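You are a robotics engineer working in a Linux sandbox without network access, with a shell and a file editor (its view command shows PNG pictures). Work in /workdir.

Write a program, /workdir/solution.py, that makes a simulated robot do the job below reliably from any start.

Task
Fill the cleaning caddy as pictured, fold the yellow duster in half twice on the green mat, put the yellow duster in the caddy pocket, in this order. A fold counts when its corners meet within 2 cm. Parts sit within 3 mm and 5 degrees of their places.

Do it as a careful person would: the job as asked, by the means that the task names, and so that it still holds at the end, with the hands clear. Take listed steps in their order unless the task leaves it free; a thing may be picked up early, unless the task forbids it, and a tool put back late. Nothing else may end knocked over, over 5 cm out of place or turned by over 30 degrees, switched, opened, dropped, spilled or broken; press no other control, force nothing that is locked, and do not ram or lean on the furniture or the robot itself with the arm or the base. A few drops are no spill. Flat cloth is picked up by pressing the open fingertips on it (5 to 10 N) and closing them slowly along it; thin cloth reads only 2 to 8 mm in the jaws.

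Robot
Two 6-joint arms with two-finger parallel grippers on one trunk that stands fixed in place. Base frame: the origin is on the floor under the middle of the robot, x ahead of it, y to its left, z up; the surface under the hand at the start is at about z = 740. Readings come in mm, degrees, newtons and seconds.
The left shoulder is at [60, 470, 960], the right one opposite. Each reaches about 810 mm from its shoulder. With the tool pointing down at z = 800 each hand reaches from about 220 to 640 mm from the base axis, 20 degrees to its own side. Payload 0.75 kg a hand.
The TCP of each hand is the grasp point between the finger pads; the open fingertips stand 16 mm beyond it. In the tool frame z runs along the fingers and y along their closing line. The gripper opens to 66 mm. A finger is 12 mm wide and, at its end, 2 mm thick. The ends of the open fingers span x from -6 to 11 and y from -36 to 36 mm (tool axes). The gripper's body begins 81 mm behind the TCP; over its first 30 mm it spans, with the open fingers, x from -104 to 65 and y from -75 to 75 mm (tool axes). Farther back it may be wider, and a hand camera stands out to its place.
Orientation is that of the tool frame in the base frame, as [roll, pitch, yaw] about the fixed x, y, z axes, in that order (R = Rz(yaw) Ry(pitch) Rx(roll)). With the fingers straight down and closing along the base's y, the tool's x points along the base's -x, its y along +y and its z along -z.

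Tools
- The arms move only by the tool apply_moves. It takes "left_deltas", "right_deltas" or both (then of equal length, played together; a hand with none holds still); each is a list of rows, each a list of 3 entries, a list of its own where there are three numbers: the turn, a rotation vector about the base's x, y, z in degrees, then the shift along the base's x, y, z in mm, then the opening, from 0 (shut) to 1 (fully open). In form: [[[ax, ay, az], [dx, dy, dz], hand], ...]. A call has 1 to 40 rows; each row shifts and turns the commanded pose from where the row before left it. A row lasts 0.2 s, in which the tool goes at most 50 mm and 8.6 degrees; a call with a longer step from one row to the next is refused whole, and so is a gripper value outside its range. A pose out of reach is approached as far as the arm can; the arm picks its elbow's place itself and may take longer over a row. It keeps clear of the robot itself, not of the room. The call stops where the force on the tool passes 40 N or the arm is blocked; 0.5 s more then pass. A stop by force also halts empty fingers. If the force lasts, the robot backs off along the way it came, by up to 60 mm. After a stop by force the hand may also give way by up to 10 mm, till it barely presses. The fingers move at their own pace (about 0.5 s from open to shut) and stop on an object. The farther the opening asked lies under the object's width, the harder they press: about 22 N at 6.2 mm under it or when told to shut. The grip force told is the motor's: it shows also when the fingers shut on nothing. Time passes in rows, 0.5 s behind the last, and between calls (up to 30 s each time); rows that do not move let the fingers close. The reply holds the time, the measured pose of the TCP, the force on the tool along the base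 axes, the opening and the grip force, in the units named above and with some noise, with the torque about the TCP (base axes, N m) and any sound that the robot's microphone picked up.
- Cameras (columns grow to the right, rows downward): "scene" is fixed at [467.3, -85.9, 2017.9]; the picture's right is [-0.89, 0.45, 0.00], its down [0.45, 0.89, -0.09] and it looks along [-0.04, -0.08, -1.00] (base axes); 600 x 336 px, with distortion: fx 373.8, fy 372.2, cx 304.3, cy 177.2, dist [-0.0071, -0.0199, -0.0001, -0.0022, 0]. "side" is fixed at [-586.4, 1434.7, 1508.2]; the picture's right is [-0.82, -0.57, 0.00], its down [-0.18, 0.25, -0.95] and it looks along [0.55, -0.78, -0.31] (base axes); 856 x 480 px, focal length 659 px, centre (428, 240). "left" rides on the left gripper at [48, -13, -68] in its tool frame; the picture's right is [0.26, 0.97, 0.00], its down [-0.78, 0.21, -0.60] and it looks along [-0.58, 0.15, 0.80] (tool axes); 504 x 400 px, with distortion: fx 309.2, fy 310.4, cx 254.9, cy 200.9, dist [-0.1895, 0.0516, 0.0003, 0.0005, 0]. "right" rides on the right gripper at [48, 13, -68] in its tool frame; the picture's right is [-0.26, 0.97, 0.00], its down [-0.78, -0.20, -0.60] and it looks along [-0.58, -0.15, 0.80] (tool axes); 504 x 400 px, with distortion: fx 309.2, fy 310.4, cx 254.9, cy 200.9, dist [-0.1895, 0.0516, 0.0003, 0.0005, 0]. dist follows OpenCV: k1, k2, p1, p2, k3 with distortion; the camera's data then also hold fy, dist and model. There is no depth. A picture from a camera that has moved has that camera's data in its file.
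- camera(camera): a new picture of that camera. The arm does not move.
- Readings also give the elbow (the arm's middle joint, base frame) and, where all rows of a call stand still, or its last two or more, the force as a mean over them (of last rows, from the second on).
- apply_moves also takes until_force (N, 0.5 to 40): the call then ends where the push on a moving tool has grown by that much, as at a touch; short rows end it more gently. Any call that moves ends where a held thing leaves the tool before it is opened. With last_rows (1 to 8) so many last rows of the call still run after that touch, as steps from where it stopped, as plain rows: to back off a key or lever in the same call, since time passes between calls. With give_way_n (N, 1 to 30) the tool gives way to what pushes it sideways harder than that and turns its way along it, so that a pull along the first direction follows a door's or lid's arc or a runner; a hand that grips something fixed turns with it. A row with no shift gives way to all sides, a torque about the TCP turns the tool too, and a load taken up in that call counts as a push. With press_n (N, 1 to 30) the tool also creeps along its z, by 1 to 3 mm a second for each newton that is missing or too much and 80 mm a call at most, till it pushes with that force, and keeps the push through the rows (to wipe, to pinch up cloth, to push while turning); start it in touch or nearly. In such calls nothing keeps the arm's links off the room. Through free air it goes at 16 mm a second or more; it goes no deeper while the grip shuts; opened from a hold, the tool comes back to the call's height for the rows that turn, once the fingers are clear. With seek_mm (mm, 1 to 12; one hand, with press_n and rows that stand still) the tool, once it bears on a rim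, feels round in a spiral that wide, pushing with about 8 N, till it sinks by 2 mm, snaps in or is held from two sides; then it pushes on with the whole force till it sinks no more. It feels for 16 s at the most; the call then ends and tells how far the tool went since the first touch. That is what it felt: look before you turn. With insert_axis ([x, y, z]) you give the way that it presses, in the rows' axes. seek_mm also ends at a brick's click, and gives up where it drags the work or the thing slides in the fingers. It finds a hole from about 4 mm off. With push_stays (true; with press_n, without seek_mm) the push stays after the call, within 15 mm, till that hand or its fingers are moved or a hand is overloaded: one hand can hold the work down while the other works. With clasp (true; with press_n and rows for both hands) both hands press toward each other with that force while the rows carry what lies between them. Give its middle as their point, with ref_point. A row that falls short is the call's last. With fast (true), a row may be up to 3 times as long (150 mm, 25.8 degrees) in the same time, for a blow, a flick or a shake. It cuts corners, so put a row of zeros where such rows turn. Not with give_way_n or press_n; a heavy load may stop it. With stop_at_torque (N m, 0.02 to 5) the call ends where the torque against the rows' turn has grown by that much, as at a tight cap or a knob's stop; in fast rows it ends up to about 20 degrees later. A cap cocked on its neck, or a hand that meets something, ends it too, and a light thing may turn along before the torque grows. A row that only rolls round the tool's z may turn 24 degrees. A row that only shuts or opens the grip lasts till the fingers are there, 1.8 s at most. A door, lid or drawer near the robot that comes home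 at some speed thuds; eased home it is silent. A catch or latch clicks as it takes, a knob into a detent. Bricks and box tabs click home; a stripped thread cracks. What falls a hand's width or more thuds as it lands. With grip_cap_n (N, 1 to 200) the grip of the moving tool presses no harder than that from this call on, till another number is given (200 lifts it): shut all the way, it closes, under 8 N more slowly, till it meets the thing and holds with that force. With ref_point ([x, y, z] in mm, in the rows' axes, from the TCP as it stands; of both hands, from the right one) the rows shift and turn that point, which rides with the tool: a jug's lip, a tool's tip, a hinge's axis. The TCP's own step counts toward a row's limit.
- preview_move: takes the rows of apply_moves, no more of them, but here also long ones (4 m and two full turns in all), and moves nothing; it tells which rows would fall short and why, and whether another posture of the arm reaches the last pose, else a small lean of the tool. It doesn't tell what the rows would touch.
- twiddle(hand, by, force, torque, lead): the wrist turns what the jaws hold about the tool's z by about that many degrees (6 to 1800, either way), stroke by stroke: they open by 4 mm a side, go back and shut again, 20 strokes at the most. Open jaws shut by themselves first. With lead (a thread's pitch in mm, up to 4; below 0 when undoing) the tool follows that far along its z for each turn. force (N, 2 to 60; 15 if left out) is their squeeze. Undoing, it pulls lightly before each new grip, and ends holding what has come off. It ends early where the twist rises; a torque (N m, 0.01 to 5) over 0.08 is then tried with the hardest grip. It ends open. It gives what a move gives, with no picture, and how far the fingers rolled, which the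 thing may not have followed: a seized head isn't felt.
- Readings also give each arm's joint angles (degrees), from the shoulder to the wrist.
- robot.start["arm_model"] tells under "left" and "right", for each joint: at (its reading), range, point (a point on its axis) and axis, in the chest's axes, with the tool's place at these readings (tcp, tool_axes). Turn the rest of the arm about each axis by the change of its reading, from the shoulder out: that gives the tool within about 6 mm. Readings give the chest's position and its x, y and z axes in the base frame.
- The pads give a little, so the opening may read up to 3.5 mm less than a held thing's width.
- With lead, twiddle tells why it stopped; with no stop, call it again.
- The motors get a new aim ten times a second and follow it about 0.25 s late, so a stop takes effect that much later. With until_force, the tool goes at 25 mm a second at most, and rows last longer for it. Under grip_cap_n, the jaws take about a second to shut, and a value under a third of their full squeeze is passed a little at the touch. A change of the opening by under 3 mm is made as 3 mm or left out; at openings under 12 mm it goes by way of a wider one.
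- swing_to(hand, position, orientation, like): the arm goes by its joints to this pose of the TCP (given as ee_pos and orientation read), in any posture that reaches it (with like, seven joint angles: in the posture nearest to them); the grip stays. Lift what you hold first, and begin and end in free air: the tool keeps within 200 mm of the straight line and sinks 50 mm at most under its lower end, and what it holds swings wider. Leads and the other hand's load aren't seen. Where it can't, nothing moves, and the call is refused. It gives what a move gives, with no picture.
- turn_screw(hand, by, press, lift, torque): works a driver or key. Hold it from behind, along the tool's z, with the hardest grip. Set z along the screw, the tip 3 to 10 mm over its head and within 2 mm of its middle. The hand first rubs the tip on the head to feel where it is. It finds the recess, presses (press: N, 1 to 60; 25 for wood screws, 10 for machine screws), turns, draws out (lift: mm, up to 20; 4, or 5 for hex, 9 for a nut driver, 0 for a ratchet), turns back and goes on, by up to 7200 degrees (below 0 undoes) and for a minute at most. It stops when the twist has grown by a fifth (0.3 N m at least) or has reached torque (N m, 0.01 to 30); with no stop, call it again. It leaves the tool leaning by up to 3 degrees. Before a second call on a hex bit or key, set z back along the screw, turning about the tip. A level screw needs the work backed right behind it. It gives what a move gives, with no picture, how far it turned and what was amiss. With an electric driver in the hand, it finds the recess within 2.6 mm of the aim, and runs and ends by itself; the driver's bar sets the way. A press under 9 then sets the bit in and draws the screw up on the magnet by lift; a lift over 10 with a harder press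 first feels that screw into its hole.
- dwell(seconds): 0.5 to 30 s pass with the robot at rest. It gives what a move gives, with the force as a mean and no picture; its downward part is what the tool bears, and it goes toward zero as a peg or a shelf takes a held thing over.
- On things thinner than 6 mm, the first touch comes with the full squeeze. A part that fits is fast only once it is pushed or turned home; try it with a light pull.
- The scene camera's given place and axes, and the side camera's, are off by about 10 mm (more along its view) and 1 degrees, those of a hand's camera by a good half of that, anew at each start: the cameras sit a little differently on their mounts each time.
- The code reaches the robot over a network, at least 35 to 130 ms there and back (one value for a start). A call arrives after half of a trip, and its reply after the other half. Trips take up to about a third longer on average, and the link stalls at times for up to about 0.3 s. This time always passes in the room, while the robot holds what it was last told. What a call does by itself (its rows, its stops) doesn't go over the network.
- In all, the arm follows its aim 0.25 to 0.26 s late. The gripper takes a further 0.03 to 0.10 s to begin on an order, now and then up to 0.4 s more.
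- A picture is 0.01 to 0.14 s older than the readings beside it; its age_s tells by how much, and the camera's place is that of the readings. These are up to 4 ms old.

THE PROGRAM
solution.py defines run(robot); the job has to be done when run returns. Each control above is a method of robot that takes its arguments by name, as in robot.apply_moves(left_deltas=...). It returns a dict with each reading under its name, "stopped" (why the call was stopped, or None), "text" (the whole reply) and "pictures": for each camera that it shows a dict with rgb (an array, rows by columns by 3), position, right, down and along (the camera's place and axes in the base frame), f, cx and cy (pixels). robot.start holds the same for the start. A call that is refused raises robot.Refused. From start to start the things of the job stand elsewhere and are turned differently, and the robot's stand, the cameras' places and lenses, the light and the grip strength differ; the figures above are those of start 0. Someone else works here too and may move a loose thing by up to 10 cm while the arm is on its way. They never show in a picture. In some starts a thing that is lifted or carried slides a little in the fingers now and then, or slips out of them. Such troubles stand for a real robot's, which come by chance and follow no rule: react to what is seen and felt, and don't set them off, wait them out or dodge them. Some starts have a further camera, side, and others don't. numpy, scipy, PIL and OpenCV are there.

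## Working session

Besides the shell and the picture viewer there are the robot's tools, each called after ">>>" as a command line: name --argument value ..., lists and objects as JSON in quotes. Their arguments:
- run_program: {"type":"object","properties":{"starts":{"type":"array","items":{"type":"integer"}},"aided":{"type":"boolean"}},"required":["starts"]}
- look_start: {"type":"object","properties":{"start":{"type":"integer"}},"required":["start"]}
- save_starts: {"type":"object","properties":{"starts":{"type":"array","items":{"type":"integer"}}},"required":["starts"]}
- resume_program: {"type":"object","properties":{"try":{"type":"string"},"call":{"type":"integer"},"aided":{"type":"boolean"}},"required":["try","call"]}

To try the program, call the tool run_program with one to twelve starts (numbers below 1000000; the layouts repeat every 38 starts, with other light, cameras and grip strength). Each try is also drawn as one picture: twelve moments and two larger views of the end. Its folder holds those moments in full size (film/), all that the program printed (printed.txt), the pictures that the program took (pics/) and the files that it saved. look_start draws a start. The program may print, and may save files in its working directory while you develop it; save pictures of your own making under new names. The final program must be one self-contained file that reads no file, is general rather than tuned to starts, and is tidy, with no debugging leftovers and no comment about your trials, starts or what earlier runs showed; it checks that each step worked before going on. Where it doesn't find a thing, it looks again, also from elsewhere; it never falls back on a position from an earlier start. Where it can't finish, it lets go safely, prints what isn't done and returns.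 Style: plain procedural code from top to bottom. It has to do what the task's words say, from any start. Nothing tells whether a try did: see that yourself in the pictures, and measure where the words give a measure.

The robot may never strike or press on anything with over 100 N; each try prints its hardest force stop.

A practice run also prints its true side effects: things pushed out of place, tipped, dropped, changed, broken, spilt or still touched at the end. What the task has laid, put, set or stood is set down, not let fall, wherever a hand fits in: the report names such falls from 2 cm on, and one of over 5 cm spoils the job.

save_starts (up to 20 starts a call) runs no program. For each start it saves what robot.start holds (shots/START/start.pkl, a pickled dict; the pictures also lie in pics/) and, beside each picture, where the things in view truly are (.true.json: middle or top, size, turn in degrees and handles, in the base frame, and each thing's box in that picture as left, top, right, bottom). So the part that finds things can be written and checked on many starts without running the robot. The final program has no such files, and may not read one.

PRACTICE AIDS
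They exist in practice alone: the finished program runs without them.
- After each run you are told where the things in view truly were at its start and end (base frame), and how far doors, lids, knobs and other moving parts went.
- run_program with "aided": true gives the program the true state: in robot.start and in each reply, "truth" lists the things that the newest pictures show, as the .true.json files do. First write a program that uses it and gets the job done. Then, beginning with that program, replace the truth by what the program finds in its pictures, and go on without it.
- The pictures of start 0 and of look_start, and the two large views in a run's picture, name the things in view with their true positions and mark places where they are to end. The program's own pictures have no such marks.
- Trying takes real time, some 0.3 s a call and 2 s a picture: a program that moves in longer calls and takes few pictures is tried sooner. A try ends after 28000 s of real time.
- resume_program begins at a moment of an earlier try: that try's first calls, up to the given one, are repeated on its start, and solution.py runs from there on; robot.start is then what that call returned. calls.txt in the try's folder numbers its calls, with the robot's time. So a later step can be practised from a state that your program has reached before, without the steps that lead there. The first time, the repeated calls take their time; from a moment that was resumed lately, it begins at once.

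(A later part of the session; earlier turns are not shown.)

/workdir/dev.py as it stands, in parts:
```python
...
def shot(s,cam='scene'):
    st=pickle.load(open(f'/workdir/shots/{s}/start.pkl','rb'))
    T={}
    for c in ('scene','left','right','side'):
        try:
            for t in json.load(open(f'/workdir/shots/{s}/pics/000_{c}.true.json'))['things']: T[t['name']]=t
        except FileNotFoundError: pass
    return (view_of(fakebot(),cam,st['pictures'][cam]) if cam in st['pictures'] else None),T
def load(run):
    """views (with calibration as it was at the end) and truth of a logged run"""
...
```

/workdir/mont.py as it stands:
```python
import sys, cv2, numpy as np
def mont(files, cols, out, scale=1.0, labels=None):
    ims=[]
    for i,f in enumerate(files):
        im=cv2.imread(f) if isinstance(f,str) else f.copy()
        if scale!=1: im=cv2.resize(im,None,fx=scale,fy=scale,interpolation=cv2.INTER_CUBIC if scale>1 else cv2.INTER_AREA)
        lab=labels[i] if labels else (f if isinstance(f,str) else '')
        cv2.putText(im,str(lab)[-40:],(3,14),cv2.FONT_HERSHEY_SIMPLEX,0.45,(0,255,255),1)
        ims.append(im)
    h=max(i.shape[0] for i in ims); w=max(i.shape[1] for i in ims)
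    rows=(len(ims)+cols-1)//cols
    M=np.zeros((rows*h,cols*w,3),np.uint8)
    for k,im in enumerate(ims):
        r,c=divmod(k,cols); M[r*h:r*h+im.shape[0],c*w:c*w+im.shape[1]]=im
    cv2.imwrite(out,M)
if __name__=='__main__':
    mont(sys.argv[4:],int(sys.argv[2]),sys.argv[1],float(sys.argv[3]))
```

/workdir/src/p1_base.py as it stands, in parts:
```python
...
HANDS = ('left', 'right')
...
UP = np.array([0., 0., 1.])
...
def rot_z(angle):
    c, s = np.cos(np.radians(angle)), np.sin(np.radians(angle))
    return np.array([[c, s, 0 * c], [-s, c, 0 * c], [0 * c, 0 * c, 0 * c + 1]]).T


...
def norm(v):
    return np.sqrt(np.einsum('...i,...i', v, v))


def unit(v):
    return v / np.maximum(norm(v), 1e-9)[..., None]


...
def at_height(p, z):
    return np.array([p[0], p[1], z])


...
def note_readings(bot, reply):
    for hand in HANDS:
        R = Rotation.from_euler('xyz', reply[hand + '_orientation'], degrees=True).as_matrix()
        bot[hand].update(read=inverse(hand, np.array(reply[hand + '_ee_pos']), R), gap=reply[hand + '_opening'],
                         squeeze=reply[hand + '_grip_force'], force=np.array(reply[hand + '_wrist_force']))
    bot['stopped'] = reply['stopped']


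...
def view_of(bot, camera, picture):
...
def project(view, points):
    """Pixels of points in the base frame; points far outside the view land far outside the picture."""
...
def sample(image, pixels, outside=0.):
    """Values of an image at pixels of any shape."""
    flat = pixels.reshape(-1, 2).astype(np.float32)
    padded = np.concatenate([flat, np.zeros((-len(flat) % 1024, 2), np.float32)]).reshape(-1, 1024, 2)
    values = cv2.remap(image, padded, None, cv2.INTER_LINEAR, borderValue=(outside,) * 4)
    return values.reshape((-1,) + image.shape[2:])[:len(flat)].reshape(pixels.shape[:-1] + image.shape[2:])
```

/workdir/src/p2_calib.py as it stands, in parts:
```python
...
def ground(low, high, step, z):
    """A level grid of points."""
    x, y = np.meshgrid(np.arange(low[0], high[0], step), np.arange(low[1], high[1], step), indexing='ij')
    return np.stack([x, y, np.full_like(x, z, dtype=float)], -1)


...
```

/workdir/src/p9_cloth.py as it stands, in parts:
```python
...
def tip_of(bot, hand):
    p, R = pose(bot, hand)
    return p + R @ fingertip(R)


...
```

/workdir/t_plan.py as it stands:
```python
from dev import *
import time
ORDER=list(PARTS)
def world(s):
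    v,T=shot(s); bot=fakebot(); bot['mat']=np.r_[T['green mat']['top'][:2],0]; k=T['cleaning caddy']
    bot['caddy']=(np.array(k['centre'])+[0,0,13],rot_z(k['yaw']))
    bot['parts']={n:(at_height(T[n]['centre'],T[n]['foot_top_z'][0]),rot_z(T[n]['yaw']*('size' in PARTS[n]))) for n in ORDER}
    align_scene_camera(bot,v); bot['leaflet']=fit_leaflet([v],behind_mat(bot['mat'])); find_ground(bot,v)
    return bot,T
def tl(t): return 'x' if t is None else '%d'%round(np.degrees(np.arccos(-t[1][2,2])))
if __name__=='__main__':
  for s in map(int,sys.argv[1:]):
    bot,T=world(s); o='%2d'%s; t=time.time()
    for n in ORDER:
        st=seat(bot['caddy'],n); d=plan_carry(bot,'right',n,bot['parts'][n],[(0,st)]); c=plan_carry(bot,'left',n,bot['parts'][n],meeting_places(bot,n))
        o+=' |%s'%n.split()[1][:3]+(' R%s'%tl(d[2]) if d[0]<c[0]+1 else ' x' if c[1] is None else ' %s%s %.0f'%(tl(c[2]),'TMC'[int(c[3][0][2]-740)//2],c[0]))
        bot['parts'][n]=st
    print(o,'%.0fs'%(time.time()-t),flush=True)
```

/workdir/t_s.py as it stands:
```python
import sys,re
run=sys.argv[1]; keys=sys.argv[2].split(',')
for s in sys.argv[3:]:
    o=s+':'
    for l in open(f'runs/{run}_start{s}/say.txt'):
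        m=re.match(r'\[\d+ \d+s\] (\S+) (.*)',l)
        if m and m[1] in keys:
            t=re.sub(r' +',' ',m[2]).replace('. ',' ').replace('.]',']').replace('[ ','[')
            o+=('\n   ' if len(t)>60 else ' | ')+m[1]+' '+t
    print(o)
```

>>> run_program --starts '[1,4,19,20,22,7,9,13,15,16,0,2]' --aided true

```text
start 1: the program ran to its end; ended at 255 s after 80 calls; force stops 0; side effects: none; picture: runs/037_start1/film.png
truly, at the start (base frame, mm): cleaning caddy middle [454.0, -427.0, 753.0], turned 91.0 degrees; contact spray can middle [535.0, 214.0, 792.0], turned -46.0 degrees; key polish bottle middle [466.0, 107.0, 788.0], turned 100.0 degrees; swab tube middle [693.0, 181.0, 782.0], turned 66.0 degrees; key brush middle [515.0, 309.0, 786.0], turned 68.0 degrees; head cleaner bottle middle [622.0, 248.0, 775.0], turned 74.0 degrees; fader grease pot middle [319.0, 132.0, 763.0], turned -145.0 degrees; dust blower middle [622.0, 160.0, 794.0], turned 43.0 degrees; cleaning cassette box middle [337.0, 254.0, 773.0], turned -65.0 degrees; screen wipes pack middle [390.0, 117.0, 770.0], turned 102.0 degrees; yellow duster middle [461.0, -136.0, 743.0], its own corners [[304.0, -2.0, 743.0], [326.0, -282.0, 744.0], [609.0, -265.0, 743.0], [587.0, 15.0, 743.0]], 100% lying open; green mat top [460.0, -135.0, 742.0], turned -90.0 degrees; caddy pocket top [527.0, -427.0, 746.0], turned 91.0 degrees; yellow patch plug middle [387.0, 584.0, 745.0], turned -176.0 degrees; yellow patch plug middle [343.0, 584.0, 745.0], turned -177.0 degrees; modular synth middle [490.0, 755.0, 772.0], turned -90.0 degrees
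truly, at the end (base frame, mm): cleaning caddy middle [454.0, -427.0, 753.0], turned 91.0 degrees; contact spray can middle [535.0, 214.0, 792.0], turned -46.0 degrees; key polish bottle middle [466.0, 107.0, 788.0], turned 100.0 degrees; swab tube middle [693.0, 181.0, 782.0], turned 66.0 degrees; key brush middle [515.0, 309.0, 786.0], turned 68.0 degrees; head cleaner bottle middle [622.0, 248.0, 775.0], turned 74.0 degrees; fader grease pot middle [319.0, 132.0, 763.0], turned -145.0 degrees; dust blower middle [622.0, 160.0, 794.0], turned 43.0 degrees; cleaning cassette box middle [337.0, 254.0, 773.0], turned -65.0 degrees; screen wipes pack middle [390.0, 117.0, 770.0], turned 102.0 degrees; yellow duster middle [538.0, -423.0, 752.0], its own corners [[493.0, -334.0, 773.0], [466.0, -388.0, 754.0], [442.0, -416.0, 751.0], [481.0, -336.0, 760.0]], 31% lying open; green mat top [460.0, -135.0, 742.0], turned -90.0 degrees; caddy pocket top [527.0, -427.0, 746.0], turned 91.0 degrees; yellow patch plug middle [343.0, 584.0, 745.0], turned -177.0 degrees; yellow patch plug middle [387.0, 584.0, 745.0], turned -176.0 degrees; yellow patch lead middle [365.0, 487.0, 742.0]

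start 4: the program ran to its end; ended at 250 s after 75 calls; force stops 0; side effects: none; picture: runs/037_start4/film.png
truly, at the start (base frame, mm): cleaning caddy middle [506.0, -346.0, 753.0], turned -80.0 degrees; contact spray can middle [547.0, 263.0, 792.0], turned 139.0 degrees; key polish bottle middle [698.0, 427.0, 788.0], turned -55.0 degrees; swab tube middle [631.0, 353.0, 782.0], turned -105.0 degrees; key brush middle [330.0, 244.0, 786.0], turned 56.0 degrees; head cleaner bottle middle [282.0, 333.0, 775.0], turned -39.0 degrees; fader grease pot middle [353.0, 305.0, 763.0], turned 107.0 degrees; dust blower middle [612.0, 463.0, 794.0], turned -40.0 degrees; cleaning cassette box middle [405.0, 398.0, 773.0], turned -111.0 degrees; screen wipes pack middle [467.0, 275.0, 770.0], turned 78.0 degrees; yellow duster middle [481.0, 18.0, 743.0], its own corners [[319.0, 145.0, 743.0], [352.0, -134.0, 744.0], [635.0, -105.0, 743.0], [601.0, 174.0, 743.0]], 100% lying open; green mat top [460.0, 15.0, 742.0], turned -90.0 degrees; caddy pocket top [434.0, -359.0, 746.0], turned -80.0 degrees
truly, at the end (base frame, mm): cleaning caddy middle [506.0, -346.0, 753.0], turned -80.0 degrees; contact spray can middle [547.0, 263.0, 792.0], turned 139.0 degrees; key polish bottle middle [698.0, 427.0, 788.0], turned -55.0 degrees; swab tube middle [631.0, 353.0, 782.0], turned -105.0 degrees; key brush middle [330.0, 244.0, 786.0], turned 56.0 degrees; head cleaner bottle middle [282.0, 333.0, 775.0], turned -39.0 degrees; fader grease pot middle [353.0, 305.0, 763.0], turned 107.0 degrees; dust blower middle [612.0, 463.0, 794.0], turned -40.0 degrees; cleaning cassette box middle [405.0, 398.0, 773.0], turned -111.0 degrees; screen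 wipes pack middle [467.0, 275.0, 770.0], turned 78.0 degrees; yellow duster middle [441.0, -360.0, 751.0], its own corners [[386.0, -272.0, 763.0], [358.0, -342.0, 753.0], [354.0, -337.0, 749.0], [374.0, -284.0, 753.0]], 31% lying open; green mat top [460.0, 15.0, 742.0], turned -90.0 degrees; caddy pocket top [434.0, -359.0, 746.0], turned -80.0 degrees; yellow patch lead middle [365.0, 637.0, 742.0]; yellow patch plug middle [343.0, 734.0, 745.0], turned -177.0 degrees; yellow patch plug middle [387.0, 734.0, 745.0], turned -176.0 degrees

start 19: the program ran to its end; ended at 263 s after 78 calls; force stops 0; side effects: none; picture: runs/037_start19/film.png
truly, at the start (base frame, mm): cleaning caddy middle [528.0, -528.0, 753.0], turned -82.0 degrees; contact spray can middle [281.0, 149.0, 792.0], turned 72.0 degrees; key polish bottle middle [514.0, 255.0, 788.0], turned 165.0 degrees; swab tube middle [446.0, 125.0, 782.0], turned 69.0 degrees; key brush middle [517.0, 108.0, 786.0], turned 135.0 degrees; head cleaner bottle middle [569.0, 129.0, 775.0], turned 9.0 degrees; fader grease pot middle [626.0, 246.0, 763.0], turned -4.0 degrees; dust blower middle [378.0, 120.0, 794.0], turned -99.0 degrees; cleaning cassette box middle [456.0, 211.0, 773.0], turned -86.0 degrees; screen wipes pack middle [404.0, 190.0, 770.0], turned -125.0 degrees; yellow duster middle [454.0, -145.0, 743.0], its own corners [[304.0, -3.0, 743.0], [311.0, -284.0, 744.0], [595.0, -282.0, 743.0], [588.0, -1.0, 743.0]], 100% lying open; green mat top [460.0, -135.0, 742.0], turned -90.0 degrees; caddy pocket top [455.0, -538.0, 746.0], turned -82.0 degrees; yellow patch plug middle [387.0, 584.0, 745.0], turned -176.0 degrees; yellow patch plug middle [343.0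, 584.0, 745.0], turned -177.0 degrees; modular synth middle [490.0, 755.0, 772.0], turned -90.0 degrees
truly, at the end (base frame, mm): cleaning caddy middle [528.0, -528.0, 753.0], turned -82.0 degrees; contact spray can middle [281.0, 149.0, 792.0], turned 72.0 degrees; key polish bottle middle [514.0, 255.0, 788.0], turned 165.0 degrees; swab tube middle [446.0, 125.0, 782.0], turned 69.0 degrees; key brush middle [517.0, 108.0, 786.0], turned 135.0 degrees; head cleaner bottle middle [569.0, 129.0, 775.0], turned 9.0 degrees; fader grease pot middle [626.0, 246.0, 763.0], turned -4.0 degrees; dust blower middle [378.0, 120.0, 794.0], turned -99.0 degrees; cleaning cassette box middle [456.0, 211.0, 773.0], turned -86.0 degrees; screen wipes pack middle [404.0, 190.0, 770.0], turned -125.0 degrees; yellow duster middle [471.0, -543.0, 752.0], its own corners [[412.0, -456.0, 747.0], [395.0, -506.0, 754.0], [385.0, -507.0, 748.0], [398.0, -485.0, 748.0]], 29% lying open; green mat top [460.0, -135.0, 742.0], turned -90.0 degrees; caddy pocket top [455.0, -538.0, 746.0], turned -82.0 degrees; yellow patch plug middle [343.0, 584.0, 745.0], turned -177.0 degrees; yellow patch plug middle [387.0, 584.0, 745.0], turned -176.0 degrees; yellow patch lead middle [365.0, 487.0, 742.0]

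start 20: the program ran to its end; ended at 247 s after 82 calls; force stops 0; side effects: none; picture: runs/037_start20/film.png
truly, at the start (base frame, mm): cleaning caddy middle [512.0, -436.0, 753.0], turned -85.0 degrees; contact spray can middle [564.0, 238.0, 792.0], turned 75.0 degrees; key polish bottle middle [525.0, 363.0, 788.0], turned 2.0 degrees; swab tube middle [696.0, 285.0, 782.0], turned 120.0 degrees; key brush middle [466.0, 152.0, 786.0], turned -76.0 degrees; head cleaner bottle middle [393.0, 396.0, 775.0], turned 44.0 degrees; fader grease pot middle [308.0, 193.0, 763.0], turned 118.0 degrees; dust blower middle [383.0, 169.0, 794.0], turned 176.0 degrees; cleaning cassette box middle [487.0, 240.0, 773.0], turned -116.0 degrees; screen wipes pack middle [308.0, 269.0, 770.0], turned 86.0 degrees; yellow duster middle [450.0, -109.0, 743.0], its own corners [[293.0, 25.0, 743.0], [315.0, -255.0, 744.0], [598.0, -238.0, 743.0], [576.0, 42.0, 743.0]], 100% lying open; green mat top [460.0, -85.0, 742.0], turned -90.0 degrees; caddy pocket top [439.0, -443.0, 746.0], turned -85.0 degrees; orange patch lead middle [455.0, 462.0, 742.0]; purple patch lead middle [545.0, 462.0, 742.0]; caddy leaflet middle [741.0, -66.0, 873.0], turned -89.0 degrees
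truly, at the end (base frame, mm): cleaning caddy middle [512.0, -436.0, 753.0], turned -85.0 degrees; contact spray can middle [564.0, 238.0, 792.0], turned 75.0 degrees; key polish bottle middle [525.0, 363.0, 788.0], turned 2.0 degrees; swab tube middle [696.0, 285.0, 782.0], turned 120.0 degrees; key brush middle [466.0, 152.0, 786.0], turned -76.0 degrees; head cleaner bottle middle [393.0, 396.0, 775.0], turned 44.0 degrees; fader grease pot middle [308.0, 193.0, 763.0], turned 118.0 degrees; dust blower middle [383.0, 169.0, 794.0], turned 176.0 degrees; cleaning cassette box middle [487.0, 240.0, 773.0], turned -116.0 degrees; screen wipes pack middle [308.0, 269.0, 770.0], turned 86.0 degrees; yellow duster middle [459.0, -464.0, 752.0], its own corners [[407.0, -374.0, 747.0], [384.0, -423.0, 753.0], [378.0, -418.0, 747.0], [383.0, -406.0, 747.0]], 29% lying open; green mat top [460.0, -85.0, 742.0], turned -90.0 degrees; caddy pocket top [439.0, -443.0, 746.0], turned -85.0 degrees; yellow patch plug middle [343.0, 634.0, 745.0], turned -177.0 degrees; yellow patch plug middle [387.0, 634.0, 745.0], turned -176.0 degrees; yellow patch lead middle [365.0, 537.0, 742.0]

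start 22: the program ran to its end; ended at 259 s after 74 calls; force stops 0; side effects: none; picture: runs/037_start22/film.png
truly, at the start (base frame, mm): cleaning caddy middle [495.0, -355.0, 753.0], turned -76.0 degrees; contact spray can middle [596.0, 337.0, 792.0], turned 48.0 degrees; key polish bottle middle [492.0, 408.0, 788.0], turned -14.0 degrees; swab tube middle [599.0, 433.0, 782.0], turned 35.0 degrees; key brush middle [703.0, 279.0, 786.0], turned 42.0 degrees; head cleaner bottle middle [428.0, 326.0, 775.0], turned -176.0 degrees; fader grease pot middle [308.0, 259.0, 763.0], turned -23.0 degrees; dust blower middle [685.0, 468.0, 794.0], turned 156.0 degrees; cleaning cassette box middle [297.0, 394.0, 773.0], turned -74.0 degrees; screen wipes pack middle [517.0, 243.0, 770.0], turned -168.0 degrees; yellow duster middle [448.0, 44.0, 743.0], its own corners [[297.0, 185.0, 743.0], [307.0, -96.0, 744.0], [590.0, -92.0, 743.0], [581.0, 189.0, 743.0]], 100% lying open; green mat top [460.0, 15.0, 742.0], turned -90.0 degrees; caddy pocket top [423.0, -374.0, 746.0], turned -76.0 degrees; yellow patch plug middle [343.0, 734.0, 745.0], turned -177.0 degrees; yellow patch plug middle [387.0, 734.0, 745.0], turned -176.0 degrees; yellow patch lead middle [365.0, 637.0, 742.0]
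truly, at the end (base frame, mm): cleaning caddy middle [495.0, -355.0, 753.0], turned -76.0 degrees; contact spray can middle [596.0, 337.0, 792.0], turned 48.0 degrees; key polish bottle middle [492.0, 408.0, 788.0], turned -14.0 degrees; swab tube middle [599.0, 433.0, 782.0], turned 35.0 degrees; key brush middle [703.0, 279.0, 786.0], turned 42.0 degrees; head cleaner bottle middle [428.0, 326.0, 775.0], turned -176.0 degrees; fader grease pot middle [308.0, 259.0, 763.0], turned -23.0 degrees; dust blower middle [685.0, 468.0, 794.0], turned 156.0 degrees; cleaning cassette box middle [297.0, 394.0, 773.0], turned -74.0 degrees; screen wipes pack middle [517.0, 243.0, 770.0], turned -168.0 degrees; yellow duster middle [439.0, -386.0, 752.0], its own corners [[366.0, -323.0, 747.0], [352.0, -341.0, 753.0], [348.0, -348.0, 747.0], [358.0, -363.0, 747.0]], 28% lying open; green mat top [460.0, 15.0, 742.0], turned -90.0 degrees; caddy pocket top [423.0, -374.0, 746.0], turned -76.0 degrees; yellow patch lead middle [365.0, 637.0, 742.0]; yellow patch plug middle [343.0, 734.0, 745.0], turned -177.0 degrees; yellow patch plug middle [387.0, 734.0, 745.0], turned -176.0 degrees

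start 7: the program ran to its end; ended at 255 s after 86 calls; force stops 0; side effects: none; picture: runs/037_start7/film.png
truly, at the start (base frame, mm): cleaning caddy middle [473.0, -357.0, 753.0], turned -84.0 degrees; contact spray can middle [543.0, 362.0, 792.0], turned 81.0 degrees; key polish bottle middle [475.0, 301.0, 788.0], turned -53.0 degrees; swab tube middle [368.0, 369.0, 782.0], turned -47.0 degrees; key brush middle [684.0, 293.0, 786.0], turned 179.0 degrees; head cleaner bottle middle [593.0, 316.0, 775.0], turned 91.0 degrees; fader grease pot middle [294.0, 228.0, 763.0], turned -141.0 degrees; dust blower middle [317.0, 438.0, 794.0], turned -31.0 degrees; cleaning cassette box middle [452.0, 413.0, 773.0], turned -81.0 degrees; screen wipes pack middle [392.0, 285.0, 770.0], turned 8.0 degrees; yellow duster middle [481.0, 5.0, 743.0], its own corners [[325.0, 140.0, 743.0], [345.0, -140.0, 744.0], [628.0, -125.0, 743.0], [608.0, 155.0, 743.0]], 100% lying open; green mat top [460.0, 15.0, 742.0], turned -90.0 degrees; caddy pocket top [400.0, -365.0, 746.0], turned -84.0 degrees
truly, at the end (base frame, mm): cleaning caddy middle [473.0, -357.0, 753.0], turned -84.0 degrees; contact spray can middle [543.0, 362.0, 792.0], turned 81.0 degrees; key polish bottle middle [475.0, 301.0, 788.0], turned -53.0 degrees; swab tube middle [368.0, 369.0, 782.0], turned -47.0 degrees; key brush middle [684.0, 293.0, 786.0], turned 179.0 degrees; head cleaner bottle middle [593.0, 316.0, 775.0], turned 91.0 degrees; fader grease pot middle [294.0, 228.0, 763.0], turned -141.0 degrees; dust blower middle [317.0, 438.0, 794.0], turned -31.0 degrees; cleaning cassette box middle [452.0, 413.0, 773.0], turned -81.0 degrees; screen wipes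 pack middle [392.0, 285.0, 770.0], turned 8.0 degrees; yellow duster middle [411.0, -378.0, 751.0], its own corners [[352.0, -295.0, 747.0], [329.0, -330.0, 750.0], [321.0, -336.0, 747.0], [339.0, -332.0, 747.0]], 29% lying open; green mat top [460.0, 15.0, 742.0], turned -90.0 degrees; caddy pocket top [400.0, -365.0, 746.0], turned -84.0 degrees; yellow patch lead middle [365.0, 637.0, 742.0]; yellow patch plug middle [343.0, 734.0, 745.0], turned -177.0 degrees; yellow patch plug middle [387.0, 734.0, 745.0], turned -176.0 degrees

start 9: the program ran to its end; ended at 248 s after 77 calls; force stops 0; side effects: none; picture: runs/037_start9/film.png
truly, at the start (base frame, mm): cleaning caddy middle [548.0, -442.0, 753.0], turned 100.0 degrees; contact spray can middle [321.0, 179.0, 792.0], turned 97.0 degrees; key polish bottle middle [556.0, 334.0, 788.0], turned 69.0 degrees; swab tube middle [721.0, 346.0, 782.0], turned -73.0 degrees; key brush middle [720.0, 283.0, 786.0], turned -155.0 degrees; head cleaner bottle middle [601.0, 258.0, 775.0], turned 149.0 degrees; fader grease pot middle [306.0, 303.0, 763.0], turned 7.0 degrees; dust blower middle [519.0, 171.0, 794.0], turned -111.0 degrees; cleaning cassette box middle [453.0, 266.0, 773.0], turned -44.0 degrees; screen wipes pack middle [298.0, 122.0, 771.0], turned -138.0 degrees; yellow duster middle [438.0, -76.0, 743.0], its own corners [[281.0, 58.0, 743.0], [303.0, -223.0, 744.0], [587.0, -204.0, 743.0], [564.0, 76.0, 743.0]], 100% lying open; green mat top [460.0, -85.0, 742.0], turned -90.0 degrees; caddy pocket top [621.0, -429.0, 746.0], turned 100.0 degrees; yellow patch plug middle [343.0, 634.0, 745.0], turned -177.0 degrees; yellow patch plug middle [387.0, 634.0,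 745.0], turned -176.0 degrees; modular synth middle [490.0, 805.0, 772.0], turned -90.0 degrees
truly, at the end (base frame, mm): cleaning caddy middle [548.0, -442.0, 753.0], turned 100.0 degrees; contact spray can middle [321.0, 179.0, 792.0], turned 97.0 degrees; key polish bottle middle [556.0, 334.0, 788.0], turned 69.0 degrees; swab tube middle [721.0, 346.0, 782.0], turned -73.0 degrees; key brush middle [720.0, 283.0, 786.0], turned -155.0 degrees; head cleaner bottle middle [601.0, 258.0, 775.0], turned 149.0 degrees; fader grease pot middle [306.0, 303.0, 763.0], turned 7.0 degrees; dust blower middle [519.0, 171.0, 794.0], turned -111.0 degrees; cleaning cassette box middle [453.0, 266.0, 773.0], turned -44.0 degrees; screen wipes pack middle [298.0, 122.0, 771.0], turned -138.0 degrees; yellow duster middle [634.0, -437.0, 752.0], its own corners [[550.0, -361.0, 747.0], [562.0, -401.0, 754.0], [548.0, -413.0, 751.0], [551.0, -394.0, 749.0]], 29% lying open; green mat top [460.0, -85.0, 742.0], turned -90.0 degrees; caddy pocket top [621.0, -429.0, 746.0], turned 100.0 degrees; yellow patch plug middle [343.0, 634.0, 745.0], turned -177.0 degrees; yellow patch plug middle [387.0, 634.0, 745.0], turned -176.0 degrees; yellow patch lead middle [365.0, 537.0, 742.0]

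start 13: the program ran to its end; ended at 254 s after 81 calls; force stops 0; side effects: none; picture: runs/037_start13/film.png
truly, at the start (base frame, mm): cleaning caddy middle [493.0, -381.0, 753.0], turned 98.0 degrees; contact spray can middle [501.0, 388.0, 792.0], turned 17.0 degrees; key polish bottle middle [542.0, 319.0, 788.0], turned 108.0 degrees; swab tube middle [539.0, 250.0, 782.0], turned -68.0 degrees; key brush middle [678.0, 272.0, 786.0], turned 136.0 degrees; head cleaner bottle middle [477.0, 281.0, 775.0], turned 9.0 degrees; fader grease pot middle [721.0, 402.0, 763.0], turned -109.0 degrees; dust blower middle [322.0, 346.0, 794.0], turned -117.0 degrees; cleaning cassette box middle [415.0, 317.0, 773.0], turned -89.0 degrees; screen wipes pack middle [359.0, 270.0, 770.0], turned -178.0 degrees; yellow duster middle [451.0, 4.0, 743.0], its own corners [[283.0, 124.0, 743.0], [330.0, -154.0, 744.0], [610.0, -111.0, 743.0], [563.0, 166.0, 743.0]], 100% lying open; green mat top [460.0, 15.0, 742.0], turned -90.0 degrees; caddy pocket top [566.0, -370.0, 746.0], turned 98.0 degrees
truly, at the end (base frame, mm): cleaning caddy middle [493.0, -381.0, 753.0], turned 98.0 degrees; contact spray can middle [501.0, 388.0, 792.0], turned 17.0 degrees; key polish bottle middle [542.0, 319.0, 788.0], turned 108.0 degrees; swab tube middle [539.0, 250.0, 782.0], turned -68.0 degrees; key brush middle [678.0, 272.0, 786.0], turned 136.0 degrees; head cleaner bottle middle [477.0, 281.0, 775.0], turned 9.0 degrees; fader grease pot middle [721.0, 402.0, 763.0], turned -109.0 degrees; dust blower middle [322.0, 346.0, 794.0], turned -117.0 degrees; cleaning cassette box middle [415.0, 317.0, 773.0], turned -89.0 degrees; screen wipes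 pack middle [359.0, 270.0, 770.0], turned -178.0 degrees; yellow duster middle [587.0, -381.0, 752.0], its own corners [[556.0, -297.0, 747.0], [505.0, -350.0, 750.0], [503.0, -346.0, 747.0], [523.0, -302.0, 748.0]], 30% lying open; green mat top [460.0, 15.0, 742.0], turned -90.0 degrees; caddy pocket top [566.0, -370.0, 746.0], turned 98.0 degrees; yellow patch lead middle [365.0, 637.0, 742.0]; orange patch plug middle [433.0, 659.0, 745.0], turned -177.0 degrees; orange patch lead middle [455.0, 562.0, 742.0]

start 15: the program ran to its end; ended at 244 s after 76 calls; force stops 0; side effects: none; picture: runs/037_start15/film.png
truly, at the start (base frame, mm): cleaning caddy middle [478.0, -471.0, 753.0], turned -85.0 degrees; contact spray can middle [483.0, 131.0, 792.0], turned -180.0 degrees; key polish bottle middle [694.0, 194.0, 788.0], turned -71.0 degrees; swab tube middle [296.0, 270.0, 782.0], turned 74.0 degrees; key brush middle [295.0, 156.0, 786.0], turned -83.0 degrees; head cleaner bottle middle [586.0, 341.0, 775.0], turned -116.0 degrees; fader grease pot middle [679.0, 410.0, 763.0], turned 124.0 degrees; dust blower middle [438.0, 189.0, 794.0], turned 171.0 degrees; cleaning cassette box middle [509.0, 281.0, 773.0], turned -68.0 degrees; screen wipes pack middle [363.0, 163.0, 770.0], turned -84.0 degrees; yellow duster middle [446.0, -95.0, 743.0], its own corners [[295.0, 46.0, 743.0], [305.0, -235.0, 744.0], [589.0, -230.0, 743.0], [578.0, 51.0, 743.0]], 100% lying open; green mat top [460.0, -85.0, 742.0], turned -90.0 degrees; caddy pocket top [405.0, -477.0, 746.0], turned -85.0 degrees; caddy leaflet middle [744.0, -85.0, 873.0], turned -90.0 degrees
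truly, at the end (base frame, mm): cleaning caddy middle [478.0, -471.0, 753.0], turned -85.0 degrees; contact spray can middle [483.0, 131.0, 792.0], turned -180.0 degrees; key polish bottle middle [694.0, 194.0, 788.0], turned -71.0 degrees; swab tube middle [296.0, 270.0, 782.0], turned 74.0 degrees; key brush middle [295.0, 156.0, 786.0], turned -83.0 degrees; head cleaner bottle middle [586.0, 341.0, 775.0], turned -116.0 degrees; fader grease pot middle [679.0, 410.0, 763.0], turned 124.0 degrees; dust blower middle [438.0, 189.0, 794.0], turned 171.0 degrees; cleaning cassette box middle [509.0, 281.0, 773.0], turned -68.0 degrees; screen wipes pack middle [363.0, 163.0, 770.0], turned -84.0 degrees; yellow duster middle [414.0, -492.0, 754.0], its own corners [[348.0, -417.0, 747.0], [340.0, -449.0, 756.0], [332.0, -456.0, 750.0], [338.0, -437.0, 747.0]], 27% lying open; green mat top [460.0, -85.0, 742.0], turned -90.0 degrees; caddy pocket top [405.0, -477.0, 746.0], turned -85.0 degrees; yellow patch plug middle [343.0, 634.0, 745.0], turned -177.0 degrees; yellow patch plug middle [387.0, 634.0, 745.0], turned -176.0 degrees; yellow patch lead middle [365.0, 537.0, 742.0]

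start 16: the program ran to its end; ended at 263 s after 82 calls; force stops 0; side effects: none; picture: runs/037_start16/film.png
truly, at the start (base frame, mm): cleaning caddy middle [643.0, -500.0, 753.0], turned 93.0 degrees; contact spray can middle [596.0, 102.0, 792.0], turned -62.0 degrees; key polish bottle middle [652.0, 298.0, 788.0], turned 128.0 degrees; swab tube middle [688.0, 204.0, 782.0], turned -22.0 degrees; key brush middle [485.0, 140.0, 786.0], turned -177.0 degrees; head cleaner bottle middle [680.0, 138.0, 775.0], turned 133.0 degrees; fader grease pot middle [395.0, 326.0, 763.0], turned 31.0 degrees; dust blower middle [574.0, 210.0, 794.0], turned -172.0 degrees; cleaning cassette box middle [422.0, 219.0, 773.0], turned -88.0 degrees; screen wipes pack middle [417.0, 117.0, 770.0], turned 65.0 degrees; yellow duster middle [511.0, -136.0, 743.0], its own corners [[354.0, -2.0, 743.0], [376.0, -282.0, 744.0], [659.0, -265.0, 743.0], [637.0, 15.0, 743.0]], 100% lying open; green mat top [510.0, -135.0, 742.0], turned -90.0 degrees; caddy pocket top [716.0, -496.0, 746.0], turned 93.0 degrees; yellow patch plug middle [393.0, 584.0, 745.0], turned -177.0 degrees; yellow patch plug middle [437.0, 584.0, 745.0], turned -176.0 degrees; modular synth middle [540.0, 755.0, 772.0], turned -90.0 degrees
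truly, at the end (base frame, mm): cleaning caddy middle [643.0, -500.0, 753.0], turned 93.0 degrees; contact spray can middle [596.0, 102.0, 792.0], turned -62.0 degrees; key polish bottle middle [652.0, 298.0, 788.0], turned 128.0 degrees; swab tube middle [688.0, 204.0, 782.0], turned -22.0 degrees; key brush middle [485.0, 140.0, 786.0], turned -177.0 degrees; head cleaner bottle middle [680.0, 138.0, 775.0], turned 133.0 degrees; fader grease pot middle [395.0, 326.0, 763.0], turned 31.0 degrees; dust blower middle [574.0, 210.0, 794.0], turned -172.0 degrees; cleaning cassette box middle [422.0, 219.0, 773.0], turned -88.0 degrees; screen wipes pack middle [417.0, 117.0, 770.0], turned 65.0 degrees; yellow duster middle [717.0, -516.0, 752.0], its own corners [[671.0, -424.0, 747.0], [642.0, -463.0, 750.0], [637.0, -459.0, 747.0], [660.0, -452.0, 749.0]], 29% lying open; green mat top [510.0, -135.0, 742.0], turned -90.0 degrees; caddy pocket top [716.0, -496.0, 746.0], turned 93.0 degrees; yellow patch plug middle [393.0, 584.0, 745.0], turned -177.0 degrees; yellow patch plug middle [437.0, 584.0, 745.0], turned -176.0 degrees; yellow patch lead middle [415.0, 487.0, 742.0]

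start 0: the program ran to its end; ended at 252 s after 75 calls; force stops 0; side effects: none; picture: runs/037_start0/film.png
truly, at the start (base frame, mm): cleaning caddy middle [496.0, -529.0, 753.0], turned -92.0 degrees; contact spray can middle [306.0, 272.0, 792.0], turned -56.0 degrees; key polish bottle middle [548.0, 134.0, 788.0], turned 142.0 degrees; swab tube middle [579.0, 216.0, 782.0], turned -48.0 degrees; key brush middle [475.0, 73.0, 786.0], turned -59.0 degrees; head cleaner bottle middle [617.0, 140.0, 775.0], turned -5.0 degrees; fader grease pot middle [309.0, 60.0, 763.0], turned -157.0 degrees; dust blower middle [489.0, 254.0, 794.0], turned -165.0 degrees; cleaning cassette box middle [459.0, 160.0, 773.0], turned -109.0 degrees; screen wipes pack middle [415.0, 66.0, 770.0], turned -98.0 degrees; yellow duster middle [414.0, -217.0, 743.0], its own corners [[252.0, -90.0, 743.0], [285.0, -369.0, 744.0], [567.0, -340.0, 743.0], [534.0, -61.0, 743.0]], 100% lying open; green mat top [410.0, -185.0, 742.0], turned -90.0 degrees; caddy pocket top [423.0, -527.0, 746.0], turned -92.0 degrees; modular synth middle [440.0, 705.0, 772.0], turned -90.0 degrees; yellow patch plug middle [337.0, 534.0, 745.0], turned -176.0 degrees; yellow patch plug middle [293.0, 534.0, 745.0], turned -177.0 degrees
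truly, at the end (base frame, mm): cleaning caddy middle [496.0, -529.0, 753.0], turned -92.0 degrees; contact spray can middle [306.0, 272.0, 792.0], turned -56.0 degrees; key polish bottle middle [548.0, 134.0, 788.0], turned 142.0 degrees; swab tube middle [579.0, 216.0, 782.0], turned -48.0 degrees; key brush middle [475.0, 73.0, 786.0], turned -59.0 degrees; head cleaner bottle middle [617.0, 140.0, 775.0], turned -5.0 degrees; fader grease pot middle [309.0, 60.0, 763.0], turned -157.0 degrees; dust blower middle [489.0, 254.0, 794.0], turned -165.0 degrees; cleaning cassette box middle [459.0, 160.0, 773.0], turned -109.0 degrees; screen wipes pack middle [415.0, 66.0, 770.0], turned -98.0 degrees; yellow duster middle [428.0, -535.0, 753.0], its own corners [[371.0, -439.0, 747.0], [368.0, -493.0, 756.0], [343.0, -498.0, 749.0], [355.0, -469.0, 750.0]], 30% lying open; green mat top [410.0, -185.0, 742.0], turned -90.0 degrees; caddy pocket top [423.0, -527.0, 746.0], turned -92.0 degrees; yellow patch plug middle [293.0, 534.0, 745.0], turned -177.0 degrees; yellow patch plug middle [337.0, 534.0, 745.0], turned -176.0 degrees; modular synth middle [440.0, 705.0, 772.0], turned -90.0 degrees

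start 2: the program ran to its end; ended at 255 s after 71 calls; force stops 0; side effects: none; picture: runs/037_start2/film.png
truly, at the start (base frame, mm): cleaning caddy middle [476.0, -413.0, 753.0], turned 97.0 degrees; contact spray can middle [777.0, 230.0, 792.0], turned 134.0 degrees; key polish bottle middle [531.0, 404.0, 788.0], turned -45.0 degrees; swab tube middle [747.0, 389.0, 782.0], turned 0.0 degrees; key brush middle [536.0, 268.0, 786.0], turned 174.0 degrees; head cleaner bottle middle [593.0, 230.0, 775.0], turned -6.0 degrees; fader grease pot middle [611.0, 324.0, 763.0], turned 71.0 degrees; dust blower middle [357.0, 399.0, 794.0], turned 70.0 degrees; cleaning cassette box middle [460.0, 236.0, 773.0], turned -110.0 degrees; screen wipes pack middle [439.0, 324.0, 770.0], turned 158.0 degrees; yellow duster middle [511.0, -36.0, 743.0], its own corners [[354.0, 98.0, 743.0], [376.0, -182.0, 744.0], [659.0, -165.0, 743.0], [637.0, 115.0, 743.0]], 100% lying open; green mat top [510.0, -35.0, 742.0], turned -90.0 degrees; caddy pocket top [548.0, -403.0, 746.0], turned 97.0 degrees; yellow patch plug middle [393.0, 684.0, 745.0], turned -177.0 degrees; yellow patch plug middle [437.0, 684.0, 745.0], turned -176.0 degrees; yellow patch lead middle [415.0, 587.0, 742.0]
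truly, at the end (base frame, mm): cleaning caddy middle [476.0, -413.0, 753.0], turned 97.0 degrees; contact spray can middle [777.0, 230.0, 792.0], turned 134.0 degrees; key polish bottle middle [531.0, 404.0, 788.0], turned -45.0 degrees; swab tube middle [747.0, 389.0, 782.0], turned 0.0 degrees; key brush middle [536.0, 268.0, 786.0], turned 174.0 degrees; head cleaner bottle middle [593.0, 230.0, 775.0], turned -6.0 degrees; fader grease pot middle [611.0, 324.0, 763.0], turned 71.0 degrees; dust blower middle [357.0, 399.0, 794.0], turned 70.0 degrees; cleaning cassette box middle [460.0, 236.0, 773.0], turned -110.0 degrees; screen wipes pack middle [439.0, 324.0, 770.0], turned 158.0 degrees; yellow duster middle [559.0, -421.0, 752.0], its own corners [[490.0, -347.0, 749.0], [478.0, -385.0, 755.0], [469.0, -390.0, 748.0], [481.0, -374.0, 749.0]], 27% lying open; green mat top [510.0, -35.0, 742.0], turned -90.0 degrees; caddy pocket top [548.0, -403.0, 746.0], turned 97.0 degrees; yellow patch plug middle [393.0, 684.0, 745.0], turned -177.0 degrees; yellow patch lead middle [415.0, 587.0, 742.0]; yellow patch plug middle [437.0, 684.0, 745.0], turned -176.0 degrees
```

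```bash
cd /workdir; python3 t_s.py 037 cfg,R 1 4 19 20 22 7 9 13 15 16 0 2 | cut -c1-220;  python3 t_s.py 037 hang 1 4 19 | cut -c1-220
```

```text
1: | cfg 46 10 -118 | R [1 -6 4] [-15 6 3] z748 max 22 | R [11 8 7] [-42 -22 22] z749 max 64 | R [14 14 4] [-32 -19 32] z750 max 65 | R [13 21 1] [-59 -50 37] z773 max 99
4: | cfg 46 10 -150 | R [-3 -6 5] [-7 4 4] z749 max 13 | R [6 -1 3] [-3 6 8] z750 max 12 | R [13 8 4] [-22 -9 6] z750 max 29 | R [17 20 6] [-73 -57 -2] z763 max 76
19: | cfg 58 8 -150 | R [-1 -6 2] [-11 5 4] z749 max 16 | R [5 4 2] [-24 -5 11] z749 max 35 | R [11 7 7] [-44 -15 4] z750 max 48 | R [16 10 7] [-50 -19 7] z754 max 58
20: | cfg 36 10 -150 | R [0 -4 4] [-3 8 5] z749 max 12 | R [3 -4 1] [-16 15 9] z749 max 31 | R [6 4 3] [-38 -8 3] z748 max 42 | R [14 12 8] [-52 -12 0] z753 max 54
22: | cfg 46 10 -118 | R [-9 -18 1] [1 14 8] z747 max 23 | R [-6 -17 -1] [-32 -4 2] z748 max 34 | R [-3 -16 -1] [-22 19 17] z749 max 43 | R [-4 -15 0] [-22 17 8] z753 max 41
7: | cfg 46 10 -150 | R [-12 -17 2] [-8 16 4] z746 max 24 | R [-8 -12 3] [-38 -14 4] z745 max 43 | R [-4 -11 2] [-39 -10 8] z745 max 48 | R [2 -9 3] [-42 -4 10] z750 max 51
9: | cfg 58 8 -150 | R [-1 -4 5] [-7 8 5] z749 max 16 | R [15 6 9] [-12 14 20] z750 max 32 | R [22 10 7] [-24 3 16] z750 max 42 | R [30 13 6] [-29 -1 17] z754 max 52
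13: | cfg 36 10 -150 | R [-1 -4 5] [-8 6 4] z749 max 14 | R [0 2 6] [-28 -10 -1] z748 max 28 | R [9 12 8] [-57 -37 -4] z748 max 57 | R [-3 18 4] [-73 -48 -2] z750 max 74
15: | cfg 46 10 -118 | R [-1 -5 2] [-7 5 7] z749 max 15 | R [-3 -6 -4] [-8 4 9] z750 max 17 | R [8 4 0] [-21 -4 11] z750 max 34 | R [12 9 3] [-31 -9 10] z756 max 42
16: | cfg 46 10 -150 | R [-12 -21 0] [-6 16 3] z746 max 26 | R [-8 -14 1] [-12 5 4] z748 max 18 | R [1 -8 2] [-38 -8 8] z747 max 45 | R [8 -5 6] [-48 -21 1] z750 max 49
0: | cfg 58 8 -150 | R [4 -3 6] [-8 5 3] z749 max 15 | R [22 16 17] [-34 -18 -4] z752 max 41 | R [32 19 14] [-49 -18 6] z752 max 59 | R [33 26 16] [-43 -9 20] z756 max 65
2: | cfg 36 10 -150 | R [-2 -6 3] [-7 3 4] z749 max 12 | R [3 -3 4] [-5 8 10] z750 max 16 | R [6 1 3] [-24 -8 4] z750 max 29 | R [9 3 5] [-39 -11 9] z755 max 48
1:
   hang [[10, 11, -169], [0, -6, -161], [-17, -47, -149], [-24, -33, -141]]
   hang [[20, 21, -160], [9, 9, -154], [-24, -30, -137], [-7, -8, -133]]
   hang [[7, 45, -169], [4, 30, -162], [-20, -46, -135], [-19, -13, -129]]
4:
   hang [[7, -9, -154], [4, -18, -145], [2, -18, -147], [-3, -12, -141]]
   hang [[10, 9, -164], [8, -3, -155], [5, -16, -147], [3, -10, -140]]
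   hang [[27, 30, -167], [14, 18, -161], [-20, -22, -142], [-29, -26, -130]]
19:
   hang [[8, 2, -148], [1, -16, -138], [-5, -29, -135], [-8, -19, -132]]
   hang [[21, 22, -141], [6, -3, -135], [-18, -24, -131], [-18, -16, -125]]
   hang [[8, 33, -145], [4, 5, -136], [-7, -19, -129], [-12, -13, -120]]
```

```bash
cd /workdir; for s in 22 7 16 1 4 19; do echo $s $(grep -h "seen\|plan \|gaps\|stopped" runs/037_start$s/say.txt | head -7 | sed 's/^\[[0-9]* [0-9]*s\]//' | tr -s ' '); done; for s in 22 7 16 0; do echo $s $(grep -h "seen\|plan \|gaps\|stopped" runs/036_start$s/say.txt | head -7 | sed 's/^\[[0-9]* [0-9]*s\]//' | tr -s ' '); done; cat t_pk.py | head -30
```

```text
22 seen [277 272 275 272] 0.968 plan 4.1 [0. 3. 0.] [ 25. 0. 180.] gaps 3.5 2.2 seen [135 277 135 275] 0.486 plan 9.0 [25. 27. 0.] [5. 0. 0.] gaps 6.1 3.0 seen [134 132 136 128] 0.247
7 seen [277 275 277 272] 0.972 plan 4.2 [0. 6. 0.] [ 25. 0. 180.] gaps 4.8 3.3 seen [137 278 137 276] 0.488 plan 9.1 [25. 27. 0.] [5. 0. 0.] gaps 3.3 2.4 seen [137 135 138 127] 0.252
16 seen [277 275 278 274] 0.971 plan 7.5 [-5. 21. 0.] [ 25. 0. 180.] gaps 2.2 2.8 seen [135 278 134 276] 0.480 plan 9.5 [10. 36. 0.] [5. 0. 0.] gaps 4.8 5.6 seen [136 133 135 130] 0.246
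1 seen [275 274 275 272] 0.969 plan 6.1 [ -5. 6. 180.] [ 25. 0. 180.] gaps 4.2 3.1 seen [138 276 136 270] 0.481 plan 9.0 [15. 27. 0.] [15. 0. 0.] gaps 3.6 3.4 seen [134 139 135 128] 0.255
4 seen [278 275 279 274] 0.976 plan 4.2 [5. 6. 0.] [ 25. 0. 180.] gaps 3.1 2.2 seen [137 279 134 278] 0.488 plan 9.2 [25. 27. 0.] [5. 0. 0.] gaps 3.4 1.9 seen [140 134 140 130] 0.253
19 seen [277 274 276 272] 0.973 plan 6.3 [ -5. 9. 180.] [ 25. 0. 180.] gaps 2.2 2.2 seen [134 277 135 273] 0.481 plan 9.0 [20. 30. 0.] [15. 0. 0.] gaps 3.4 3.2 seen [135 126 132 127] 0.245
22 seen [277 272 275 272] 0.967 plan 4.1 [0. 3. 0.] [ 25. 0. 180.] gaps 5.0 2.2 seen [136 276 137 275] 0.484 plan 9.0 [25. 27. 0.] [5. 0. 0.] pinch stopped stopped in row 11 (right hand): the held thing left the tool; the commanded pose is now the measured one gaps 3.5 1.9
7 seen [277 274 277 272] 0.972 plan 4.2 [0. 6. 0.] [ 25. 0. 180.] gaps 2.2 3.5 seen [137 277 138 276] 0.490 plan 9.1 [25. 27. 0.] [5. 0. 0.] gaps 3.3 2.0 seen [137 139 134 129] 0.251
16 seen [278 275 278 273] 0.971 plan 7.5 [-5. 21. 0.] [ 25. 0. 180.] gaps 2.0 3.1 seen [138 279 135 275] 0.485 plan 9.5 [10. 36. 0.] [5. 0. 0.] gaps 4.8 1.7 seen [136 131 132 129] 0.244
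0 seen [276 273 275 272] 0.962 plan 8.5 [ -5. 18. 180.] [ 25. 0. 180.] gaps 4.2 2.3 seen [134 277 129 274] 0.476 plan 9.8 [25. 27. 0.] [20. 0. 0.] gaps 6.1 4.9 seen [134 128 133 128] 0.244
from t_plan import world
import time,sys
exec(open('solution.py').read())
for s in map(int,sys.argv[1:]):
    bot,T=world(s); t=time.time(); bot['parts']={n:seat(bot['caddy'],n) for n in PARTS}
    x,y,_=bot['mat']; crease=np.array([max(410,x-25),np.clip(-100,y-65,y+110),MAT_TOP]); c=crease-rot_z(20)[:,0]*62; o=rot_z(155)[:,0]
    pk=bot['caddy'][0]+bot['caddy'][1]@POCKET
    print(s,pk[:2].round(),round(heading(bot['caddy'][1][:,0])),end=' ')
    try:
        P=plan_pocketing(bot,c+o*97,o)['right']; print('head %.0f'%P[-1,3],'go %.0f'%heading(P[-1,:3]-P[-3,:3]),P[:,4].astype(int),P[0,5:],'z %.0f'%P[:,2].max(),end=' ')
    except Trouble as e: print('FAIL',end=' ')
    print('%.0fs'%(time.time()-t))
```

```bash
cd /workdir; cat > t_r2.py <<'EOF'
"""corner positions through fold 2 in the frame of the fold"""
from dev import *
for run in sys.argv[1:]:
    L=pickle.load(open(f'runs/{run}/log.pkl','rb')); bot=pickle.load(open(f'runs/{run}/bot.pkl','rb'))
    f=lambda a:'('+' '.join('%4.0f'%x for x in a)+')'
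    T={}; print(run)
    for e in L:
        T.update({t['name']:t for t in e['reply'].get('truth',[])})
        if e['tag'].endswith('2') and e['call']!='camera':
            D=T['yellow duster']; m=T['green mat']['top']
            C=np.array([at_height(bot['mat'],0)+rot_z(bot['mat'][2])@(np.array(c)-at_height(m,0)) for c in D['own_corners']])
            b={h:dict(errors=bot[h]['errors']) for h in HANDS}; note_readings(b,e['reply'])
            l,r=tip_of(b,'left'),tip_of(b,'right')
            if max(l[2],r[2])>900 or max(b['left']['gap'],b['right']['gap'])>60: continue
            ax=unit(at_height(r-l,0)); F=np.c_[ax,np.cross(UP,ax),UP]
            print(e['n'],*[f((C[i]-at_height(l,742))@F) for i in (0,3,2,1)],'z %.0f %.0f d %.0f g%.1f %.1f'%(l[2]-742,r[2]-742,norm((r-l)[:2]),b['left']['gap'],b['right']['gap']))
EOF
python3 t_r2.py 037_start22 037_start7 037_start16 037_start1 036_start7 037_start4 | grep -v "g4[01]\.. 4[01]" 
```

```text
037_start22
24 (  -2  130    2) (   3  122    1) (  -1 -127    1) (  -5 -121    4) z 3 0 d 103 g6.1 3.0
25 (   8   -1   11) (  24   -3   12) (  19  -19    9) (  15  -18   19) z 141 142 d 104 g3.0 2.7
26 (   8 -118    1) (  23 -120    2) (   7 -130    1) (   1 -125    5) z 12 11 d 105 g3.0 2.7
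27 (  12 -121    1) (  28 -122    2) (  11 -132    1) (   6 -127    5) z 9 11 d 107 g26.1 26.7
28 (  11 -135    1) (  26 -137    2) (  10 -146    1) (   4 -141    5) z 77 84 d 108 g26.1 26.7
037_start7
31 (  -4  129    3) (   3  121    1) (  -1 -127    1) (  -2 -123    3) z 4 1 d 103 g3.3 2.4
32 (   3   21   14) (  19    3   14) (  12  -20   13) (  11  -20   21) z 141 142 d 104 g3.1 2.4
33 (  -1 -108    1) (  19 -120    1) (  -2 -126    1) (  -4 -122    4) z 12 11 d 102 g3.1 2.4
34 (   5 -112    1) (  26 -124    1) (   5 -130    1) (   3 -126    4) z 9 11 d 107 g26.0 26.4
35 (   7 -126    1) (  28 -138    1) (   7 -144    1) (   5 -141    4) z 78 79 d 109 g26.0 26.4
037_start16
31 (  -0  127    1) (  16  125    1) (  -8 -124    1) (  -8 -125    4) z 3 1 d 103 g4.8 5.6
32 (   0   25   13) (  20    2   12) (  11  -19   11) (  14  -19   16) z 141 142 d 104 g4.2 2.2
33 (   2 -116    1) (  25 -123    1) (   2 -130    1) (  -0 -128    4) z 12 10 d 101 g4.5 2.2
34 (   8 -120    1) (  31 -126    1) (   8 -135    1) (   6 -133    4) z 9 10 d 104 g26.3 26.0
35 (   5 -132    1) (  28 -140    1) (   5 -147    1) (   3 -145    4) z 76 80 d 103 g26.3 26.0
037_start1
29 (  -5  126    3) (   4  122    1) (  -2 -127    1) (  -1 -122    4) z 3 1 d 105 g3.6 3.4
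30 (   1   10   12) (   9    0   12) (   3  -24   12) (   7  -24   20) z 139 143 d 106 g3.6 2.0
31 ( -13 -113    1) (   6 -124    2) (  -3 -129    3) (  -1 -123    7) z 11 12 d 106 g3.6 2.0
32 ( -14 -113    1) (   6 -124    1) (  -4 -129    3) (  -3 -123    6) z 11 12 d 106 g26.6 26.0
33 ( -11 -128    1) (   8 -138    1) (  -1 -143    3) (  -0 -138    6) z 78 78 d 110 g26.6 26.0
036_start7
145 (  -1  129    3) (   4  123    1) (  -0 -126    1) (   0 -120    4) z 4 1 d 104 g3.3 2.0
146 (   5   12   12) (   6    7   12) (   4  -25   13) (   9  -24   21) z 140 142 d 106 g3.1 1.8
147 (  -9 -114    1) (  -1 -118    3) (  -5 -125    4) (  -3 -118    7) z 12 10 d 105 g3.1 1.8
148 (  -6 -118    1) (   1 -122    3) (  -3 -129    4) (  -0 -122    7) z 10 10 d 108 g26.2 26.8
149 (  -4 -132    1) (   3 -136    3) (  -0 -142    4) (   2 -137    7) z 78 79 d 108 g26.2 26.8
037_start4
28 (  -3  129    3) (   2  123    1) (  -3 -125    1) (  -2 -123    4) z 3 1 d 105 g3.4 1.9
29 (   0   13   13) (   1    4   13) (   2  -20   13) (   4  -21   22) z 141 142 d 108 g2.9 1.9
30 (  -5 -115    1) (   5 -121    2) (  -2 -128    4) (  -2 -122    7) z 12 12 d 106 g3.1 1.9
31 (  -2 -118    1) (   8 -123    2) (   1 -131    4) (   1 -125    7) z 11 11 d 108 g26.2 26.9
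32 (  -2 -132    1) (   8 -137    2) (   0 -145    4) (   1 -138    7) z 78 80 d 109 g26.2 26.9
```

```bash
cd /workdir; cat > t_top.py <<'EOF'
"""rectified scene views of the duster at each see_duster with true corners"""
from dev import *
ims=[];lab=[]
for run in sys.argv[2:]:
    run,tags=run.split(':')
    L=pickle.load(open(f'runs/{run}/log.pkl','rb')); bot=pickle.load(open(f'runs/{run}/bot.pkl','rb'))
    T={}
    for i,e in enumerate(L):
        T.update({t['name']:t for t in e['reply'].get('truth',[])})
        if e['call']=='camera' and e['kw']['camera']=='scene' and str(e['n']) in tags.split(','):
            v=view_of(bot,'scene',e['reply']['pictures']['scene']); D=T['yellow duster']; m=T['green mat']['top']
            cal=lambda c:at_height(bot['mat'],0)+rot_z(bot['mat'][2])@(np.array(c)-at_height(m,0))
            c=cal(D['centre']); g=ground(c[:2]-120,c[:2]+120,.75,745)
            im=np.uint8(np.clip(sample(v['rgb'],project(v,g)),0,255))[...,::-1].copy()
            for k,q in enumerate(D['own_corners']):
                q=cal(q); j=np.unravel_index(norm(g[...,:2]-q[:2]).argmin(),g.shape[:2]); cv2.putText(im,str(k),(int(j[1])-3,int(j[0])+4),0,.35,(255,0,0))
            ims.append(im); lab.append(run+' '+str(e['n']))
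mont(ims,4,sys.argv[1],1,lab)
EOF
for s in 22 7 16 4; do grep seen runs/037_start$s/say.txt | sed -n 3p; done
```

```text
[30 126s] seen [134 132 136 128] 0.247
[37 123s] seen [137 135 138 127] 0.252
[37 125s] seen [136 133 135 130] 0.246
[34 124s] seen [140 134 140 130] 0.253
```

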